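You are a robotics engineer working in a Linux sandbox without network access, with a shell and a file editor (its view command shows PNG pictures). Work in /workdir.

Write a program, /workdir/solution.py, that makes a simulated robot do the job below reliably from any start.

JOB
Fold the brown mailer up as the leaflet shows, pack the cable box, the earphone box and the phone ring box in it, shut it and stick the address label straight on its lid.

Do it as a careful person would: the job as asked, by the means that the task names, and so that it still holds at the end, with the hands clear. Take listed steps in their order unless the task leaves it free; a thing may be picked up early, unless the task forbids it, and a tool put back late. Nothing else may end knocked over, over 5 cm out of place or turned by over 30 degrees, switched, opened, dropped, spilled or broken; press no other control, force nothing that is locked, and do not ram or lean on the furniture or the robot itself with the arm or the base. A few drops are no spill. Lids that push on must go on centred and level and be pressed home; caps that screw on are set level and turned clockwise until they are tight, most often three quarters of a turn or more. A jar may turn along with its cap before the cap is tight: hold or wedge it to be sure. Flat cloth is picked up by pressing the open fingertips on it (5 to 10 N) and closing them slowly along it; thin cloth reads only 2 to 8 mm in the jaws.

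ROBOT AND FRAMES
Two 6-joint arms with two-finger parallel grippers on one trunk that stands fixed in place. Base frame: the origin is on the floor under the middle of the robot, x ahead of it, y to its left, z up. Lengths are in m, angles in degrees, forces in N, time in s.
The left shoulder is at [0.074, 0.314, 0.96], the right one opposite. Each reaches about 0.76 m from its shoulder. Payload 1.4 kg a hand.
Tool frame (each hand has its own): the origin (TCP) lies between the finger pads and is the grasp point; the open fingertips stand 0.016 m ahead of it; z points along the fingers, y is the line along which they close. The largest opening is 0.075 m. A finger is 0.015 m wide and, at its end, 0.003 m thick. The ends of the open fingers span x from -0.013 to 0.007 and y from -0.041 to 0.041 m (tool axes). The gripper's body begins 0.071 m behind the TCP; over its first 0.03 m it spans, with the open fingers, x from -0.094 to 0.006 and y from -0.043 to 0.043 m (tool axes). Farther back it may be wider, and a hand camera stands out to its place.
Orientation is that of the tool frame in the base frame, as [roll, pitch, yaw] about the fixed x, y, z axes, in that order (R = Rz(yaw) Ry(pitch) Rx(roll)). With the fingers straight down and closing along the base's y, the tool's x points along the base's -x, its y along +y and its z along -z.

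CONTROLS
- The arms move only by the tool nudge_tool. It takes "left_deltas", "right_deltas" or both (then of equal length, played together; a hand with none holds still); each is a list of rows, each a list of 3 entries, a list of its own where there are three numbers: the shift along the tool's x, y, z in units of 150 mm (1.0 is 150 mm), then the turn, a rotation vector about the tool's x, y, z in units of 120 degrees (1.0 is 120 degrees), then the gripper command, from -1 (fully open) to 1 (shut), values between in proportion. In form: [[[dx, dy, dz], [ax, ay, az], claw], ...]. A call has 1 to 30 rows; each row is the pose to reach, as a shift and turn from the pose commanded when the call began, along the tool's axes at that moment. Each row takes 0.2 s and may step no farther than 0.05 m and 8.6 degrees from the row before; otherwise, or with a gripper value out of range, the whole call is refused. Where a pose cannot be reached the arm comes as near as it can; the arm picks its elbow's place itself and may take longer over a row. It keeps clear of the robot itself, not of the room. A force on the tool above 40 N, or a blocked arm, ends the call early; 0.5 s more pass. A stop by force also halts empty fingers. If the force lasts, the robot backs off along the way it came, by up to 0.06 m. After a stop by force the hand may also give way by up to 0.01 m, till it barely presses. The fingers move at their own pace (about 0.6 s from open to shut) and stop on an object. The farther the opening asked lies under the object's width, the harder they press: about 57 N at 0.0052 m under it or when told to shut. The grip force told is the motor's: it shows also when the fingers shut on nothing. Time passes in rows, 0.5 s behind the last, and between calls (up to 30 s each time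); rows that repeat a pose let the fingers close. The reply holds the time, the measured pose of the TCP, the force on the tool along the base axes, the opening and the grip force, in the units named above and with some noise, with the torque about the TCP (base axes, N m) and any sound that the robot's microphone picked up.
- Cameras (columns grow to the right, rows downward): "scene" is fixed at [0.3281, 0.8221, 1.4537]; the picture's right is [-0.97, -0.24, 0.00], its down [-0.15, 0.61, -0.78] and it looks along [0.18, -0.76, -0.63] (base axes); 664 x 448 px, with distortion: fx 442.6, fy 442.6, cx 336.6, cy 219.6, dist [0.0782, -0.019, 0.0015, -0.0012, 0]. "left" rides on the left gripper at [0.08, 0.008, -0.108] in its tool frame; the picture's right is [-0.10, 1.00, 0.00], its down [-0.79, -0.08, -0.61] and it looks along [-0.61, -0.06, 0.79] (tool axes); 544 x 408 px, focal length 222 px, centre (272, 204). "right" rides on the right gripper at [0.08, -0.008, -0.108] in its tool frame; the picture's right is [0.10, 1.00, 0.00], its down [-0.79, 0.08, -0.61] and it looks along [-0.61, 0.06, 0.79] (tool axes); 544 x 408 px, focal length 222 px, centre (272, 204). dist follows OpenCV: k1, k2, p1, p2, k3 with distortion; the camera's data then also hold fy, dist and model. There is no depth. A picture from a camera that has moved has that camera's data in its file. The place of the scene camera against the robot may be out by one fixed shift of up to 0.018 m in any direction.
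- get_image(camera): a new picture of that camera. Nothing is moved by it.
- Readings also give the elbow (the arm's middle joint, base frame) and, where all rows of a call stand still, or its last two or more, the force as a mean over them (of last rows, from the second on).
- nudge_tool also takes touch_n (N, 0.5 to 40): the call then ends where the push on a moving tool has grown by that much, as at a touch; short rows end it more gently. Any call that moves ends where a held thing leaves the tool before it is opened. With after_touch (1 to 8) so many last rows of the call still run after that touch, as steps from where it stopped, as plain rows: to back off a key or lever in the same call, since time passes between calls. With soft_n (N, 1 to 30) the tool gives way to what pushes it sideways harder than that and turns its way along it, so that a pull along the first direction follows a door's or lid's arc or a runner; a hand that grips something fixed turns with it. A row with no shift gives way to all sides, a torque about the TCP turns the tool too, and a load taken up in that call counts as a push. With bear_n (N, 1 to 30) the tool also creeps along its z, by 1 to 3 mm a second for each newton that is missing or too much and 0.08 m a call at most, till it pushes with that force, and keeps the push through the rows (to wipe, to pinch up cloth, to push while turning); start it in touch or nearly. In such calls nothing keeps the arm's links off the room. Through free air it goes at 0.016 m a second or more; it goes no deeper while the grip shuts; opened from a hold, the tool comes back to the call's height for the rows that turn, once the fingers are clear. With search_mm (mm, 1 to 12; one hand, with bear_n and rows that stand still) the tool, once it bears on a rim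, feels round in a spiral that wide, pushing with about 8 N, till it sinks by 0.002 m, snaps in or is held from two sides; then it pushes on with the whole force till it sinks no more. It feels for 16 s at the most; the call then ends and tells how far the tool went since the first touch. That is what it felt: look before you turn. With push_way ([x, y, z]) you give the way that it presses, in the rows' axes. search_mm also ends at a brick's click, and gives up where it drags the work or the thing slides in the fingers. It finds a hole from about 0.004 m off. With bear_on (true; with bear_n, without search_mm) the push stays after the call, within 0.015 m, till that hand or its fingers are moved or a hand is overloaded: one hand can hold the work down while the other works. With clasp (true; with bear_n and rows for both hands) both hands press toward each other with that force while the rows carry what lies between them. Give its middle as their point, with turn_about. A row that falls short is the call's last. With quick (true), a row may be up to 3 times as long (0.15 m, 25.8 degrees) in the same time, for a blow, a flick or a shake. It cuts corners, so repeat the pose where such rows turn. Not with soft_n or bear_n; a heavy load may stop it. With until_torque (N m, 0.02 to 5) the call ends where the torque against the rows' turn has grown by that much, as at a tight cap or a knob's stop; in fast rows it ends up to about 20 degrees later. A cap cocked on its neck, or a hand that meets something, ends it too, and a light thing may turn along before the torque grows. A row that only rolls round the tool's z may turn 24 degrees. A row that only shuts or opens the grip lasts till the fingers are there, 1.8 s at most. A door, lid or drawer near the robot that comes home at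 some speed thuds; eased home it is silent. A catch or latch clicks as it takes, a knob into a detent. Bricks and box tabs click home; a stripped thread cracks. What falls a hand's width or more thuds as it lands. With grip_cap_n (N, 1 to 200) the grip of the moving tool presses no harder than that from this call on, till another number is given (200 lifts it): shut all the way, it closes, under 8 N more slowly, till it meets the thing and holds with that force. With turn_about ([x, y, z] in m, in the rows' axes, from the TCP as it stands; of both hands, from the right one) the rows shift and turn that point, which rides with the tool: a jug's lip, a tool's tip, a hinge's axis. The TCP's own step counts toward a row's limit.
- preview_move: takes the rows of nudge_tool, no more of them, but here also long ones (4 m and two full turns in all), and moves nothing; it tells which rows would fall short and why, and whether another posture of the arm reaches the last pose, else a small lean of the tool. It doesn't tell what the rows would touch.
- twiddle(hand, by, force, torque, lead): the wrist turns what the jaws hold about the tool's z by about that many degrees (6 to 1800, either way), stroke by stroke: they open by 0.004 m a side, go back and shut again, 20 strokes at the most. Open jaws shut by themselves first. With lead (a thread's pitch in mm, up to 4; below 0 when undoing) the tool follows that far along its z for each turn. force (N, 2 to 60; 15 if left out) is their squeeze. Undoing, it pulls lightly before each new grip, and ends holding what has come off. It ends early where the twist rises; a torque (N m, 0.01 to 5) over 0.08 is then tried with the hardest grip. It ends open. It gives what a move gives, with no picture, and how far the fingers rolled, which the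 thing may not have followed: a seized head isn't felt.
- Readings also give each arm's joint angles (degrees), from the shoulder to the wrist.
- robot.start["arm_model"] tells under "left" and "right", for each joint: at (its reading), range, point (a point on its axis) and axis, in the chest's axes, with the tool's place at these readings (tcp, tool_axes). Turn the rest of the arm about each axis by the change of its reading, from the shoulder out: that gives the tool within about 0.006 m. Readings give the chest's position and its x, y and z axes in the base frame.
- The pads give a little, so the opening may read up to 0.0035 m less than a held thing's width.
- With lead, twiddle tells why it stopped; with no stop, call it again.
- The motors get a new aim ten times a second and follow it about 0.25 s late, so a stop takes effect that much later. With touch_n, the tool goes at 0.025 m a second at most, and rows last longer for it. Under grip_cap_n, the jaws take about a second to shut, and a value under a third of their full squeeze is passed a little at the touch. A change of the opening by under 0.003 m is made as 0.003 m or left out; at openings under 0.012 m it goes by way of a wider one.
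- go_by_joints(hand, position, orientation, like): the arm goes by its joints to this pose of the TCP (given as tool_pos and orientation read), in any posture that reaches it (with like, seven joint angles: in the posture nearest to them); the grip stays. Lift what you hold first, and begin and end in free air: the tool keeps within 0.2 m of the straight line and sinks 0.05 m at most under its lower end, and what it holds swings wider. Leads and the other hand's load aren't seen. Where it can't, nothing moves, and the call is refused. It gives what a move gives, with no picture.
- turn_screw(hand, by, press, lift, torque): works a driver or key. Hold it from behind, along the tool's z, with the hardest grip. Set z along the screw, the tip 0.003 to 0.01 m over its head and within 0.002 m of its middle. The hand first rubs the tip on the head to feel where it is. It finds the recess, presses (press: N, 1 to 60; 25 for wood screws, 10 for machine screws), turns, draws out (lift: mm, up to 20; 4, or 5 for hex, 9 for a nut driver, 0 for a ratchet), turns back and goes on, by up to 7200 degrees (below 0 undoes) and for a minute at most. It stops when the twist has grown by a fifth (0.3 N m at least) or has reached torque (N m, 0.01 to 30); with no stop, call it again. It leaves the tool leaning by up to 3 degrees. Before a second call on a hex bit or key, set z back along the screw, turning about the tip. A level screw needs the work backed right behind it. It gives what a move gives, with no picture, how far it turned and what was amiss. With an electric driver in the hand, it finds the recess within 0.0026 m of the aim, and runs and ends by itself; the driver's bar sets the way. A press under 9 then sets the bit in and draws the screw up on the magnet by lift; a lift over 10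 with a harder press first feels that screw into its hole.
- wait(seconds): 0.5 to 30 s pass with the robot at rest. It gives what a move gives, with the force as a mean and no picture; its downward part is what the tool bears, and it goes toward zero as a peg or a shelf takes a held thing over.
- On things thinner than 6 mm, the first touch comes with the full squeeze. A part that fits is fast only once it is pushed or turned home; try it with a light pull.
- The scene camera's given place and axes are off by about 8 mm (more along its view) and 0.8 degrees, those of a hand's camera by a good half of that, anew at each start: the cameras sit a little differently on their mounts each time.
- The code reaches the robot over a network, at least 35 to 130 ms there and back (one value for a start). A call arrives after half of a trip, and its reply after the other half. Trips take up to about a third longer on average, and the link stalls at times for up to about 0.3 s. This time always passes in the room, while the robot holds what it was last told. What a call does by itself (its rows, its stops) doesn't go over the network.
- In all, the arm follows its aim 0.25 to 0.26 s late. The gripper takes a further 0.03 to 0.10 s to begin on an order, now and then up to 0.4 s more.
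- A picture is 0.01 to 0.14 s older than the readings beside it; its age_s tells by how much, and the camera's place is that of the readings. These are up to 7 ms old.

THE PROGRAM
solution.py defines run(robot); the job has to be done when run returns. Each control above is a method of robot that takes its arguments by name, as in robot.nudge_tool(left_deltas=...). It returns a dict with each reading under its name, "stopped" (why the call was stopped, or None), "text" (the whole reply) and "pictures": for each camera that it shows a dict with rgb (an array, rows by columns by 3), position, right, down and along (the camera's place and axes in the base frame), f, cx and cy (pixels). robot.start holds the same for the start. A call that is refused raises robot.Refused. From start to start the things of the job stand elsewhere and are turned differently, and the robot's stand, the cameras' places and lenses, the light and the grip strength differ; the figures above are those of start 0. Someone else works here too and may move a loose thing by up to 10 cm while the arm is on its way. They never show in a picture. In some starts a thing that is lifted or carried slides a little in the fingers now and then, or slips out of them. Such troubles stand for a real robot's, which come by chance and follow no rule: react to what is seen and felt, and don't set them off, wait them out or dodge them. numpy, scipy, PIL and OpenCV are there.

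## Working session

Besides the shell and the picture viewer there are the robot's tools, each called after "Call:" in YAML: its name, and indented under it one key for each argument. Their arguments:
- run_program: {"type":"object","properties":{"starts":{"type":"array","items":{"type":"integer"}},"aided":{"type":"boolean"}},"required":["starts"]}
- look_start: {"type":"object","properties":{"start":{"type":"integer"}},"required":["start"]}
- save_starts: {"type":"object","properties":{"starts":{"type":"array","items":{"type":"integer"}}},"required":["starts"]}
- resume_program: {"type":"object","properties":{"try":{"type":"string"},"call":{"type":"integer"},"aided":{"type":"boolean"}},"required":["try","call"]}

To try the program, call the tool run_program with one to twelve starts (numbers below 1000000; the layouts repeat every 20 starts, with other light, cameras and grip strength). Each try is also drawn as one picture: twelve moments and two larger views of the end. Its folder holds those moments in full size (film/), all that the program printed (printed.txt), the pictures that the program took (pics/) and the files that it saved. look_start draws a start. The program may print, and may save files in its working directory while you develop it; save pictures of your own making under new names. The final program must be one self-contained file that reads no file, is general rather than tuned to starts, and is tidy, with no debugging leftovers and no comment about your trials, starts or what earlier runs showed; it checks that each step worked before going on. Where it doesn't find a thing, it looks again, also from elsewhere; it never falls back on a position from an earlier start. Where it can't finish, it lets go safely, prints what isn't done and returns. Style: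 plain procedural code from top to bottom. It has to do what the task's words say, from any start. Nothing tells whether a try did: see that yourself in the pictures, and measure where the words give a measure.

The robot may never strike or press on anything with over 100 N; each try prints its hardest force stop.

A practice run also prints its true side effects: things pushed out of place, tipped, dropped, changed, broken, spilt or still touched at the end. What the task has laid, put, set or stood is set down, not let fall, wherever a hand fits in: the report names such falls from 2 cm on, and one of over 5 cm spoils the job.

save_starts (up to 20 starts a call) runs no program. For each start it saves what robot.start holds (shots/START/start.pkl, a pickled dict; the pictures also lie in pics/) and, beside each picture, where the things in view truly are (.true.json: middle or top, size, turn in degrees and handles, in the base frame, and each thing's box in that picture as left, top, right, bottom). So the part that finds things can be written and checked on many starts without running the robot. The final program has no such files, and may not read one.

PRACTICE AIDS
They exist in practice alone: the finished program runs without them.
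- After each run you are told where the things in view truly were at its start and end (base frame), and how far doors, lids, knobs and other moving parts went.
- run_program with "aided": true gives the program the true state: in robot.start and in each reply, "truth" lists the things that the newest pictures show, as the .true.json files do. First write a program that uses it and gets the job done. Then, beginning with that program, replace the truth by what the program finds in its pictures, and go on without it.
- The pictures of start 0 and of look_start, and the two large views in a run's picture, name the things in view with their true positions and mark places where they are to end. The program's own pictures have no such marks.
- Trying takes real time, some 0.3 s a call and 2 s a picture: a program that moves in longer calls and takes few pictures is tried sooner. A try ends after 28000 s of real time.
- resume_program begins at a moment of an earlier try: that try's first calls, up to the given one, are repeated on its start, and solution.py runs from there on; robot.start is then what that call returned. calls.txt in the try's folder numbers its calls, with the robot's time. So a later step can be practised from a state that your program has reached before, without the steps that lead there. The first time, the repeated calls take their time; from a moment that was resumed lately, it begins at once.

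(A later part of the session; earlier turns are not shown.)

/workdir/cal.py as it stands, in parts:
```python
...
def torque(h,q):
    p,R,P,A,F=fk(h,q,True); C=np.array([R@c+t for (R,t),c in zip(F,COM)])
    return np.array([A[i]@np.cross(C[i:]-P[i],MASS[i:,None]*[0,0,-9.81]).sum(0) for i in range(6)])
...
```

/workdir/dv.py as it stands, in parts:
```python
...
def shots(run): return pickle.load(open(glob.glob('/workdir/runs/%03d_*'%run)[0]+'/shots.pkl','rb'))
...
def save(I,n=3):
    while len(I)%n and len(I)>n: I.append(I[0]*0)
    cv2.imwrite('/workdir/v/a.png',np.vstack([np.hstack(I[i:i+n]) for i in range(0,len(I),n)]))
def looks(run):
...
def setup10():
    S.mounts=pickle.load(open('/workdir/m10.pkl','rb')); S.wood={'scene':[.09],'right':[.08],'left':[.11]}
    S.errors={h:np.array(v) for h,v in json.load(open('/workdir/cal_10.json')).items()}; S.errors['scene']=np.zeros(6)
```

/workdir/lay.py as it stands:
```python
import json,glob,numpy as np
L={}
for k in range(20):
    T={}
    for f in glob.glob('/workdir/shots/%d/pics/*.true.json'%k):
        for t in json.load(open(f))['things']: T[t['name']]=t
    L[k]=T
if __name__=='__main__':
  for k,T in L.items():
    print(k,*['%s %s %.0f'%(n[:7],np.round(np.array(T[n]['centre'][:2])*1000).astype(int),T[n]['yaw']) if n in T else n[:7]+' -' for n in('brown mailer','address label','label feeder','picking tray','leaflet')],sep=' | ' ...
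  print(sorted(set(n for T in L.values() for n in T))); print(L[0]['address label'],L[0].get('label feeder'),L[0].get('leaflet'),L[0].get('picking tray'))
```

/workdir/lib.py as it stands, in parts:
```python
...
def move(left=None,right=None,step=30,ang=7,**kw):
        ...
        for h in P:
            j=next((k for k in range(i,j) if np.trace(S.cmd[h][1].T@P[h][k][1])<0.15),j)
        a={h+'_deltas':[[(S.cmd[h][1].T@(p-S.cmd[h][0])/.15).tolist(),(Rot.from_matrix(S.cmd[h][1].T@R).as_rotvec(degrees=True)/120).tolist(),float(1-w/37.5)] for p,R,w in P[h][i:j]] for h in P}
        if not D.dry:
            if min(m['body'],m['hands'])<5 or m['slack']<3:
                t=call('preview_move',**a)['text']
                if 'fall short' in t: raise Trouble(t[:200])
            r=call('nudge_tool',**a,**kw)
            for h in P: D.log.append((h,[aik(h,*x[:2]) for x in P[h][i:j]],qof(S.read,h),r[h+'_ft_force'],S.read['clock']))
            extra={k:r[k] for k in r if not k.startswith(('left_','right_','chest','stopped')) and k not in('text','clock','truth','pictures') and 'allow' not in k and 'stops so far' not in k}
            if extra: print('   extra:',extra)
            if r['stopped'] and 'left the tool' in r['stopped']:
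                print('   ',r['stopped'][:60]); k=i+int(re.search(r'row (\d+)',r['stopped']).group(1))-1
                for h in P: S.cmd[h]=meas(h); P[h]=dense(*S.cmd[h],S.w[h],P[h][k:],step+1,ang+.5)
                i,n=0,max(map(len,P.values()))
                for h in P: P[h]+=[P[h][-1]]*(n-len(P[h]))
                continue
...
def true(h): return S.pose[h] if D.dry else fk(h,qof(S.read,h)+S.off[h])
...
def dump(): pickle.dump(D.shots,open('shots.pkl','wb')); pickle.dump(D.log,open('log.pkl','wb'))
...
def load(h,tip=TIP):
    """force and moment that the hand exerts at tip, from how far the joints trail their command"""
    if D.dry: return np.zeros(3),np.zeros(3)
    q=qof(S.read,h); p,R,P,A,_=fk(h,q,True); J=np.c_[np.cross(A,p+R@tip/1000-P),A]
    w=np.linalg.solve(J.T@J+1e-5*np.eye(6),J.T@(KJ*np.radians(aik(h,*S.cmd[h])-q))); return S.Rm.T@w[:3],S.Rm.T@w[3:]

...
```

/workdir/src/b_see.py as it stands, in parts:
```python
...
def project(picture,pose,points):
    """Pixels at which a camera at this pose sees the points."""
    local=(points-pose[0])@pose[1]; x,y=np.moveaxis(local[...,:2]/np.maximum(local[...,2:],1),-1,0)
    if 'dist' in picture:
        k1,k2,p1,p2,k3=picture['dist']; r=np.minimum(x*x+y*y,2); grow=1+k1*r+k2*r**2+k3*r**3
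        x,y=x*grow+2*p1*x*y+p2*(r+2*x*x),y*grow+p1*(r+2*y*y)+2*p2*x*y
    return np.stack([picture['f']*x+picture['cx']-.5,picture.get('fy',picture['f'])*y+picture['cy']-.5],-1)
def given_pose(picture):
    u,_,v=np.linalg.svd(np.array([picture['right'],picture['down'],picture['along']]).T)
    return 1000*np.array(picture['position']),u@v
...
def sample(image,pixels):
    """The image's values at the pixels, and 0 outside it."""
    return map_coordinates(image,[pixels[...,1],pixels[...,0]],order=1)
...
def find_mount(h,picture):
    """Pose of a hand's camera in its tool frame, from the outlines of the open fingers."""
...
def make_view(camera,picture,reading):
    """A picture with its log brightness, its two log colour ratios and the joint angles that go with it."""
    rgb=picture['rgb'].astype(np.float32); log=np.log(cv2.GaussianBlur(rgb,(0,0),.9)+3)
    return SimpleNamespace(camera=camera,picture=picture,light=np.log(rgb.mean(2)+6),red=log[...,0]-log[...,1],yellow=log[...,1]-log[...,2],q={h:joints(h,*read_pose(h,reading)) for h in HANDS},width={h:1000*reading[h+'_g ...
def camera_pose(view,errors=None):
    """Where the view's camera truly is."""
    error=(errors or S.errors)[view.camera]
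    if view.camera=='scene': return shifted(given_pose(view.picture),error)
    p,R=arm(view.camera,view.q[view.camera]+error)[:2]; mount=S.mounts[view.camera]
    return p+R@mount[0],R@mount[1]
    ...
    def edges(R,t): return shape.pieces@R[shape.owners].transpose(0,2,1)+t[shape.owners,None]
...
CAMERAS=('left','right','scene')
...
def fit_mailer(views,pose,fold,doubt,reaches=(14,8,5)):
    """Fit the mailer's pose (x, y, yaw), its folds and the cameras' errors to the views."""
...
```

View /workdir/v/a.png

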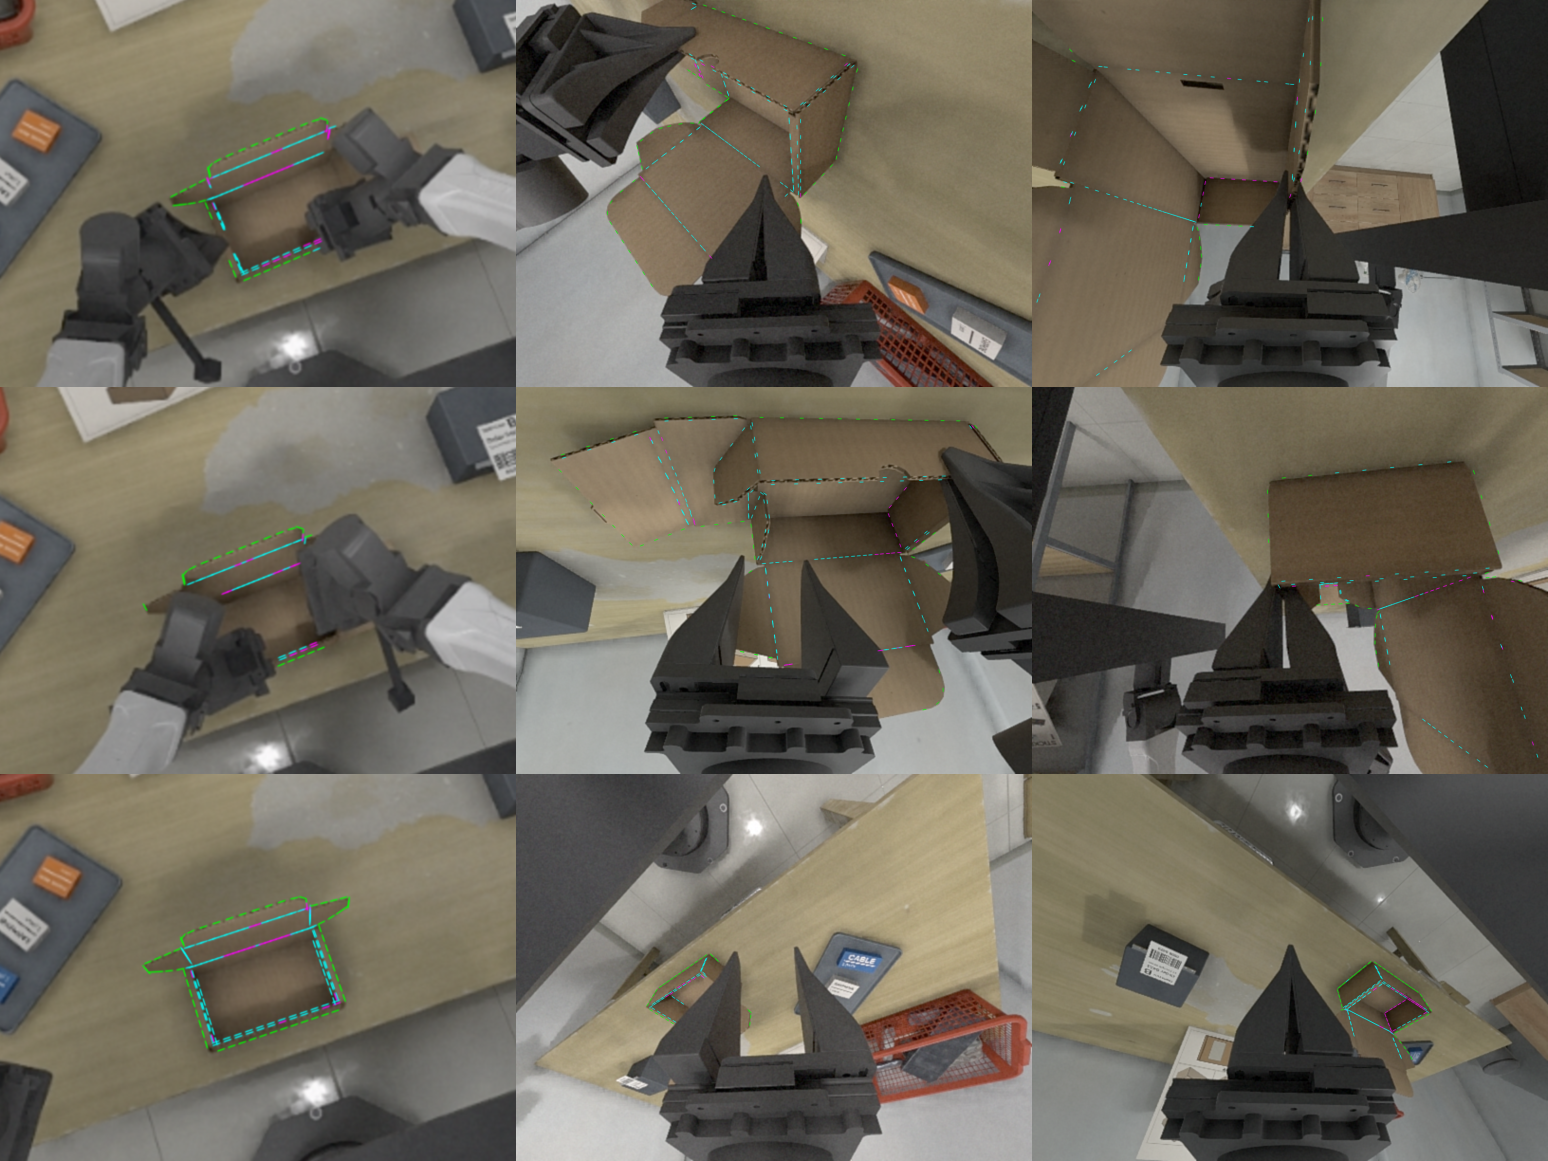

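```bash
cd /workdir && cat > f3.py <<'E'
from dv import *
import cal
setup10(); S.doubt=np.diag(np.r_[[1.2]*12,[8]*3,[.8]*3]**2); out=[]; seen=set()
for run in list(range(34,85)):
  for t,views,pose,fold,fresh,s in looks(run):
    for v in views:
        h=v.camera
        if h=='scene' or (h,t) in seen: continue
        seen.add((h,t)); r=fit_mailer([v],pose,fold,dict(x=.4,y=.4,yaw=.3,rock=.5,**{n:.5 if n in fresh else 4 for n in HINGES}),(14,8,5))
        if r.found<15 or r.missed>.15*r.found: continue
        k=6*CAMERAS.index(h); out.append((h,run,t,v.q[h],r.errors[h],r.doubt[k:k+6,k:k+6],np.array(s['read'][h+'_ft_force']),v.width[h]))
pickle.dump(out,open('err.pkl','wb')); print(len(out))
E
python3 f3.py; cat > f4.py <<'E'
from dv import *
import cal
D=pickle.load(open('err.pkl','rb')); setup10()
def tipJ(h,q):
    p,R,P,A,_=arm(h,q); return np.radians(np.cross(A,p+R@TIP-P).T)
for name,feat in(('const',lambda t:[]),('flex',lambda t:[t]),('sign',lambda t:[np.tanh(t/.05)]),('both',lambda t:[t,np.tanh(t/.05)])):
  for h in HANDS:
    d=[x for x in D if x[0]==h and np.linalg.norm(x[6])<4 and np.sqrt(np.trace(tipJ(h,x[3])@x[5]@tipJ(h,x[3]).T))<2.5]
    A=0;b=0;Ph=[]
    for x in d:
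        P=np.hstack([np.eye(6)]+[np.diag(f) for f in feat(cal.torque(h,x[3]))]); Ph.append(P)
        H=np.linalg.inv(x[5])-np.eye(6)/1.44; y=np.linalg.inv(x[5])@x[4]-S.errors[h]/1.44; M=np.linalg.inv(np.eye(6)+H*.04)
        A=A+P.T@M@H@P; b=b+P.T@M@y
    be=np.linalg.solve(A+np.eye(len(b))*.5,b); E=np.array([tipJ(h,x[3])@(x[4]-P@be) for x,P in zip(d,Ph)])
    print(name,h,len(d),'rms',np.sqrt((E**2).mean(0)),'max',abs(E).max(0),*be.reshape(-1,6))
E
python3 f4.py
```

```text
352
const left 140 rms [1.76 1.33 1.51] max [3.82 2.99 5.36] [-0.6  -0.78  1.17 -0.82 -1.06 -0.69]
const right 117 rms [1.17 1.14 1.16] max [2.87 4.38 2.92] [ 0.07 -0.25  0.37 -0.19  0.29  0.23]
flex left 140 rms [1.35 1.1  1.16] max [3.1  2.7  4.07] [-0.64 -1.84  1.11 -1.01 -1.23 -0.7 ] [ 0.    0.12 -0.01  0.55  0.73 -0.75]
flex right 117 rms [1.12 1.15 1.32] max [2.78 4.44 3.87] [ 0.06 -0.59  0.28 -0.26  0.27  0.23] [0.   0.04 0.02 0.11 0.03 0.23]
sign left 140 rms [1.42 1.02 1.49] max [3.16 2.47 5.2 ] [-0.64 -0.4   0.56 -0.95 -1.2  -0.77] [ 0.   -0.4   0.56  0.22  0.25 -0.72]
sign right 117 rms [1.17 1.14 1.16] max [2.86 4.37 2.94] [ 0.07 -0.13  0.18 -0.34  0.29  0.25] [ 0.   -0.13  0.18  0.15 -0.01  0.12]
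both left 140 rms [1.29 1.06 1.1 ] max [3.05 2.68 3.98] [-0.63 -0.94  0.62 -1.06 -1.16 -0.74] [ 0.    0.13 -0.03  0.57 -0.38 -0.05] [ 0.   -0.94  0.62 -0.01  0.34 -0.92]
both right 117 rms [1.12 1.15 1.32] max [2.76 4.44 3.88] [ 0.06 -0.29  0.14 -0.33  0.27  0.24] [0.   0.04 0.02 0.09 0.08 0.03] [ 0.   -0.29  0.14  0.08 -0.02  0.07]
```

```bash
cd /workdir && cat > f5.py <<'E'
from dv import *
Sh=shots(83); I=[]
L=[s for s in Sh if s['cam']=='left' and s['read']['clock']<576]
print([s['read']['clock'] for s in L])
for k in(1,2,6,7,10,12,13,16): I.append(cv2.resize(L[k]['pic']['rgb'][...,::-1],(408,306),interpolation=cv2.INTER_AREA))
Sh=shots(84)
for k in(3,4,8,11,12,15,42,43): I.append(cv2.resize(Sh[k]['pic']['rgb'][...,::-1],(408,306),interpolation=cv2.INTER_AREA))
save([(255*(i/255.)**.8).astype(np.uint8) for i in I],4)
E
python3 f5.py
```

```text
[506.6, 511.2, 516.7, 520.0, 523.8, 526.5, 533.1, 538.8, 542.9, 546.7, 549.6, 556.2, 559.6, 565.3, 569.0, 572.8, 575.6]
```

View /workdir/v/a.png

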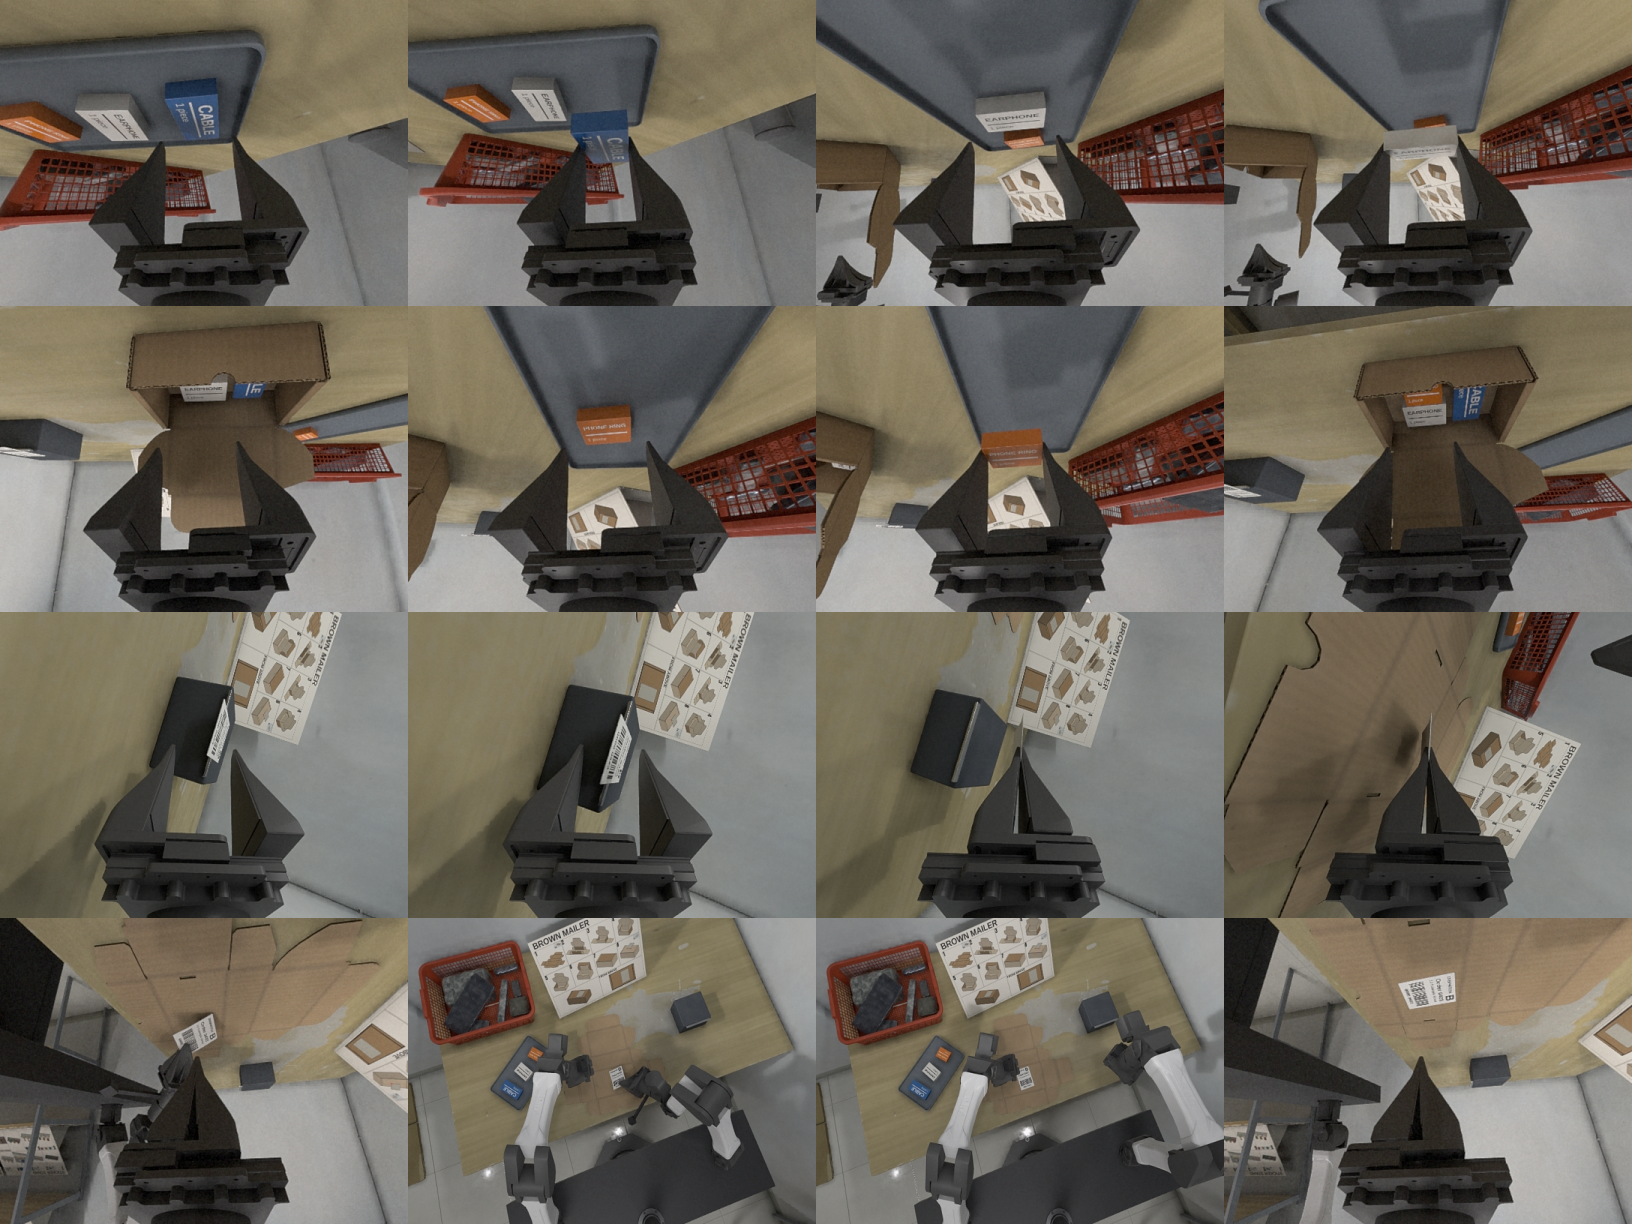

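```bash
cd /workdir && cat >> src/b_see.py <<'E'
def table_grid(view,height=0,step=5):
    """Points spread over the table's front part, and their pixels."""
    x,y=np.meshgrid(np.arange(120,800,step),np.arange(-650,700,step),indexing='ij'); points=np.stack([x,y,0*x+TABLE_TOP+height],-1)
    return points,project(view.picture,camera_pose(view),points)
def learn_wood(view):
    """Note the table's colour in this camera; all other colours are told from it."""
    pixels=table_grid(view)[1]; red,yellow,light=[sample(image,pixels).ravel() for image in(view.red,view.yellow,view.light)]
    wood=(light>3.9)&(yellow-red>.15); counts,edges=np.histogram(red[wood],np.arange(-.2,.4,.01))
    wood&=abs(red-edges[gaussian_filter1d(counts*1.,1.5).argmax()]-.005)<.03
    S.wood[view.camera]=np.median(red[wood]),np.median(yellow[wood])
E
cat >> dv.py <<'E'
from lay import L as LAY
def start(k):
    st=pickle.load(open('/workdir/shots/%d/start.pkl'%k,'rb')); S.errors={c:np.zeros(6) for c in CAMERAS}; S.wood={}
    S.mounts={h:find_mount(h,st['pictures'][h]) for h in HANDS}; views=[make_view(c,st['pictures'][c],st) for c in CAMERAS]
    for v in views: learn_wood(v)
    return st,views
E
cat > f6.py <<'E'
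from dv import *
R={}
for k in range(20):
    st,views=start(k)
    if k<8: print(k,{c:np.round(w,2).tolist() for c,w in S.wood.items()},*[np.round(S.mounts[h][0]) for h in HANDS])
    v=views[2]; J=json.load(open('shots/%d/pics/000_scene.true.json'%k))['things']
    for t in J:
        if 'mailer' in t['name'] or 'box' not in t: continue
        l,tp,r,b=t['box']; cx,cy=(l+r)//2,(tp+b)//2; n=t['name']
        sl=np.s_[cy-3:cy+4,cx-3:cx+4]
        if n in('picking tray','label feeder'): sl=np.s_[tp:b,l:r]
        a=np.stack([v.red[sl]-S.wood['scene'][0],v.yellow[sl]-S.wood['scene'][1],v.light[sl]],-1).reshape(-1,3)
        if n in('picking tray','label feeder'): a=a[a[:,1]<-.3]
        if len(a): R.setdefault(n,[]).append(np.median(a,0))
for n,a in R.items(): print(n,len(a),*np.percentile(a,[15,50,85],axis=0).T)
setup10(); Sh=[s for s in shots(83) if s['cam']=='left']; v=make_view('left',Sh[0]['pic'],Sh[0]['read']); learn_wood(v); w=S.wood['left']
for k,pts in((1,dict(bluetop=(175,112),blueside=(190,85),tray=(150,70),rim=(200,37),whiteside=(105,100),whitetop=(105,115),orangeside=(45,118),basket=(100,170),wall=(350,250),wood=(330,60),finger=(130,200))),(10,dict(white=(203,90),blue=(243,93),card=(200,50),cardin=(200,110),feeder=(30,140),stain=(130,160))),(12,dict(orangeside=(197,106),orangetop=(180,130),tray=(200,50),shadow=(185,85),leaf=(180,195)))):
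    v=make_view('left',Sh[k]['pic'],Sh[k]['read'])
    for n,(x,y) in pts.items():
        x,y=int(x*4/3),int(y*4/3); sl=np.s_[y-1:y+2,x-1:x+2]; print(n,'%.2f %.2f %.2f'%(v.red[sl].mean()-w[0],v.yellow[sl].mean()-w[1],v.light[sl].mean()),end=' | ')
E
python3 f6.py
```

```text
0 {'left': [0.11999999731779099, 0.36000001430511475], 'right': [0.10999999940395355, 0.3499999940395355], 'scene': [0.11999999731779099, 0.3400000035762787]} [  77.    5. -103.] [ 79.  -7. -99.]
1 {'left': [0.10000000149011612, 0.33000001311302185], 'right': [0.07000000029802322, 0.2800000011920929], 'scene': [0.05999999865889549, 0.3199999928474426]} [  80.    6. -105.] [  80.   -9. -114.]
2 {'left': [0.09000000357627869, 0.3400000035762787], 'right': [0.09000000357627869, 0.33000001311302185], 'scene': [0.10000000149011612, 0.3199999928474426]} [  85.   10. -112.] [ 77.  -4. -99.]
3 {'left': [0.07000000029802322, 0.30000001192092896], 'right': [0.12999999523162842, 0.3199999928474426], 'scene': [0.12999999523162842, 0.3499999940395355]} [  84.    8. -110.] [  79.   -9. -109.]
4 {'left': [0.05000000074505806, 0.2800000011920929], 'right': [0.029999999329447746, 0.25], 'scene': [0.029999999329447746, 0.27000001072883606]} [  75.   10. -106.] [  75.   -8. -102.]
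5 {'left': [0.10000000149011612, 0.3199999928474426], 'right': [0.09000000357627869, 0.30000001192092896], 'scene': [0.09000000357627869, 0.3199999928474426]} [  80.    8. -109.] [  83.   -8. -106.]
6 {'left': [0.05999999865889549, 0.3199999928474426], 'right': [0.029999999329447746, 0.30000001192092896], 'scene': [0.03999999910593033, 0.3199999928474426]} [  77.    8. -105.] [  78.   -9. -101.]
7 {'left': [0.05000000074505806, 0.3100000023841858], 'right': [0.10999999940395355, 0.3499999940395355], 'scene': [0.05999999865889549, 0.3199999928474426]} [  76.    6. -103.] [  76.   -7. -110.]
cable box 18 [-0.39 -0.32 -0.28] [-0.64 -0.58 -0.55] [4.28 4.47 4.62]
earphone box 18 [-0.09 -0.08 -0.07] [-0.3  -0.29 -0.28] [4.86 4.99 5.1 ]
phone ring box 15 [0.37 0.4  0.44] [0.11 0.19 0.28] [4.43 4.56 4.64]
address label 15 [-0.09 -0.09 -0.08] [-0.3  -0.3  -0.29] [4.88 5.01 5.15]
label feeder 5 [-0.15 -0.13 -0.12] [-0.37 -0.36 -0.34] [3.55 3.86 4.04]
picking tray 10 [-0.17 -0.16 -0.13] [-0.39 -0.38 -0.36] [4.   4.11 4.16]
right drawer of the table 2 [-0.04 -0.03 -0.02] [-0.15 -0.14 -0.13] [3.78 3.94 4.09]
bluetop -0.45 -0.70 4.23 | blueside -0.56 -0.80 3.62 | tray -0.17 -0.37 4.28 | rim -0.13 -0.26 3.81 | whiteside -0.08 -0.29 4.41 | whitetop -0.08 -0.28 5.04 | orangeside 0.56 0.54 3.70 | basket 0.76 -0.04 3.68 | wall -0.08 -0.30 4.43 | wood 0.00 -0.00 4.67 | finger 0.00 -0.23 3.21 | white -0.06 -0.28 4.65 | blue 0.05 -0.23 3.63 | card 0.12 0.04 4.26 | cardin 0.09 0.03 3.74 | feeder -0.10 -0.28 3.45 | stain -0.09 -0.29 4.87 | orangeside 0.56 0.51 3.91 | orangetop 0.27 -0.07 4.70 | tray -0.16 -0.37 4.36 | shadow -0.15 -0.40 4.22 | leaf -0.02 -0.07 4.76 | 
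```

```bash
cd /workdir && cat > f7.py <<'E'
from dv import *
for k in range(20):
    st=pickle.load(open('shots/%d/start.pkl'%k,'rb')); S.errors={c:np.zeros(6) for c in CAMERAS}; S.wood={}
    v=make_view('scene',st['pictures']['scene'],st); learn_wood(v); w=S.wood['scene']; pose=camera_pose(v); lab=np.array(LAY[k]['address label']['centre'])*1000 if 'address label' in LAY[k] else None
    if lab is None: continue
    dr,dy=v.red-w[0],v.yellow-w[1]
    m=((v.light>4.75)&(dy<-.12)&(dy>-.262)&(dr>-.075)).astype(np.uint8); m=cv2.morphologyEx(cv2.morphologyEx(m,cv2.MORPH_OPEN,np.ones((3,3))),cv2.MORPH_CLOSE,np.ones((7,7)))
    c=max(cv2.findContours(m,cv2.RETR_EXTERNAL,cv2.CHAIN_APPROX_NONE)[0],key=cv2.contourArea); hull=cv2.convexHull(c); q=cv2.approxPolyDP(hull,10,True)[:,0].astype(float)
    mm=np.zeros_like(m); cv2.fillConvexPoly(mm,hull,1); col=[np.median(a[(mm>0)&(m>0)]) for a in(dr,dy,v.light)]
    if len(q)!=4 or q.min()<2: print(k,len(q),np.round(col,2)); continue
    def corners(x): return (np.array([(-1,0,0),(1,0,0),(1,1,0),(-1,1,0)])*[x[4]/2,x[5],0])@(rot(Z,x[2])@rot(X,x[3])).T+[x[0],x[1],750]
    best=min((least_squares(lambda x:(project(v.picture,pose,corners(x))-np.roll(q[::s],r,0)).ravel(),[lab[0]+180,0,-90,50,400,280]) for r in range(4) for s in(1,-1)),key=lambda r:r.cost+abs(r.x[2]+90)*5+abs(r.x[3]-50))
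    print(k,np.round(best.x),'%.1f'%best.cost,'label',lab[:2],'dx %.0f'%(best.x[0]-lab[0]),np.round(col,2))
E
python3 f7.py
```

```text
0 [ 738.   13.  -96.   66. -406.  275.] 23.6 label [ 511. -315.] dx 227 [-0.06 -0.25  5.18]
1 5 [-0.07 -0.24  4.88]
2 4 [-0.07 -0.25  4.93]
3 3 [-0.07 -0.24  4.87]
4 6 [-0.05 -0.24  5.03]
5 5 [-0.05 -0.25  5.12]
6 [ 559.  -33. -107.   39.  293.  105.] 240.9 label [ 361. -315.] dx 198 [-0.05 -0.25  4.89]
7 [1066.  294.  -89.   56. -555. -391.] 24.1 label [ 411. -315.] dx 655 [-0.05 -0.25  5.21]
8 5 [-0.05 -0.25  4.99]
9 [ 658. -150.  -86.   71.  387.  182.] 69.8 label [ 411. -415.] dx 247 [-0.05 -0.25  4.88]
10 5 [-0.06 -0.26  5.09]
11 6 [-0.05 -0.25  5.28]
12 3 [-0.06 -0.26  4.9 ]
13 5 [-0.06 -0.25  5.07]
14 5 [-0.05 -0.25  4.95]
15 5 [-0.07 -0.24  4.92]
16 6 [-0.05 -0.24  5.07]
17 6 [-0.04 -0.25  5.11]
18 5 [-0.05 -0.25  5.18]
19 5 [-0.03 -0.22  4.95]
```

```bash
cd /workdir && python3 - <<'E'
import cv2,numpy as np
I=[]
for k in(0,1,2):
    im=cv2.imread('shots/%d/pics/000_scene.png'%k); x0={0:90,1:380,2:370}[k]; y0={0:60,1:30,2:40}[k]
    c=cv2.resize(im[y0:y0+260,x0:x0+260],None,fx=2,fy=2,interpolation=cv2.INTER_CUBIC); I.append(c)
cv2.imwrite('v/a.png',np.hstack(I))
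E
```

```text
(no output)
```

View /workdir/v/a.png

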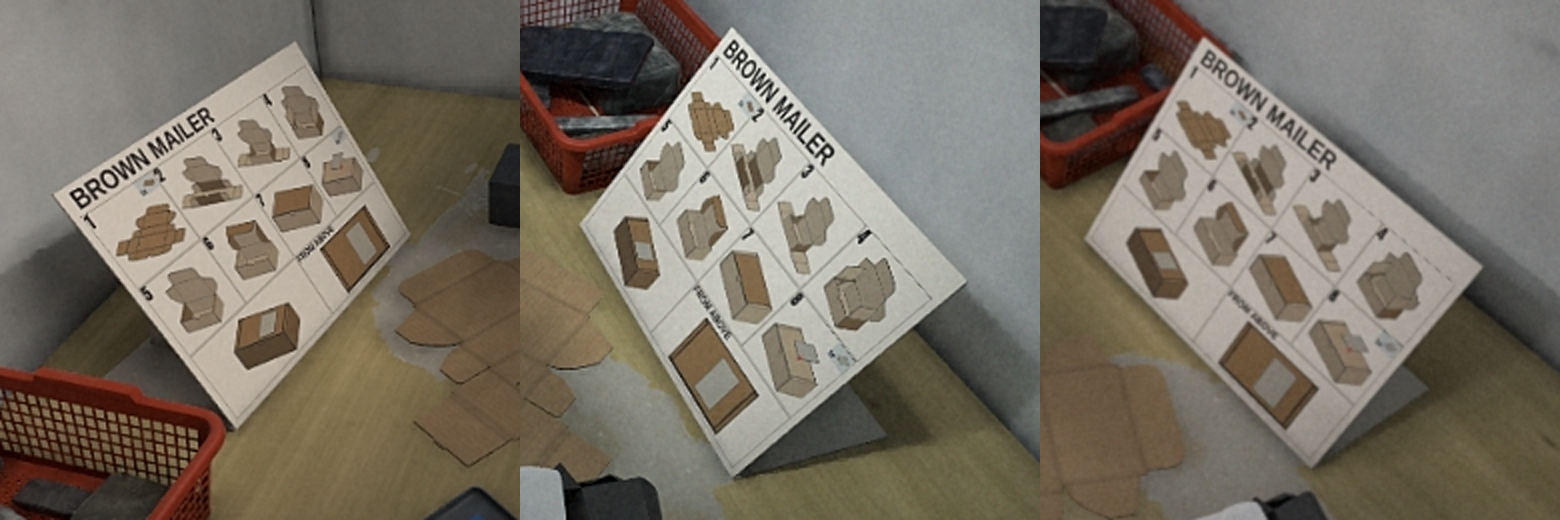

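```bash
cd /workdir && cat > f7.py <<'E'
from dv import *
for k,o,q in((0,(90,60),[(231,428),(410,238),(294,41),(52,193)]),(1,(380-260,30),[(582,225),(733,476),(967,283),(731,27)]),(2,(370-520,40),[(1085,240),(1311,466),(1483,266),(1203,37)])):
    p=pickle.load(open('shots/%d/start.pkl'%k,'rb'))['pictures']['scene']; q=(np.array(q)+.5)/2-.5+o
    def corners(x): return (np.array([(-1,0,0),(1,0,0),(1,1,0),(-1,1,0)])*[x[4]/2,x[5],0])@(rot(Z,x[2])@rot(X,x[3])).T+[x[0],x[1],754]
    r=least_squares(lambda x:(project(p,given_pose(p),corners(x))-q).ravel(),[700,0,-90,50,400,280]); print(k,np.round(r.x),r.cost,LAY[k]['address label']['centre'],corners(r.x)[:2,:2].round().tolist())
E
python3 f7.py
```

```text
0 [ 729.   26. -100.   61.  409.  297.] 0.6606569760758223 [0.511, -0.315, 0.825] [[764.0, 227.0], [693.0, -175.0]]
1 [670.  31. -92.  60. 410. 291.] 0.8734030182905387 [0.454, -0.355, 0.825] [[678.0, 236.0], [662.0, -174.0]]
2 [660. -32. -91.  60. 414. 299.] 0.4033686690332334 [0.461, -0.365, 0.825] [[663.0, 175.0], [658.0, -239.0]]
```

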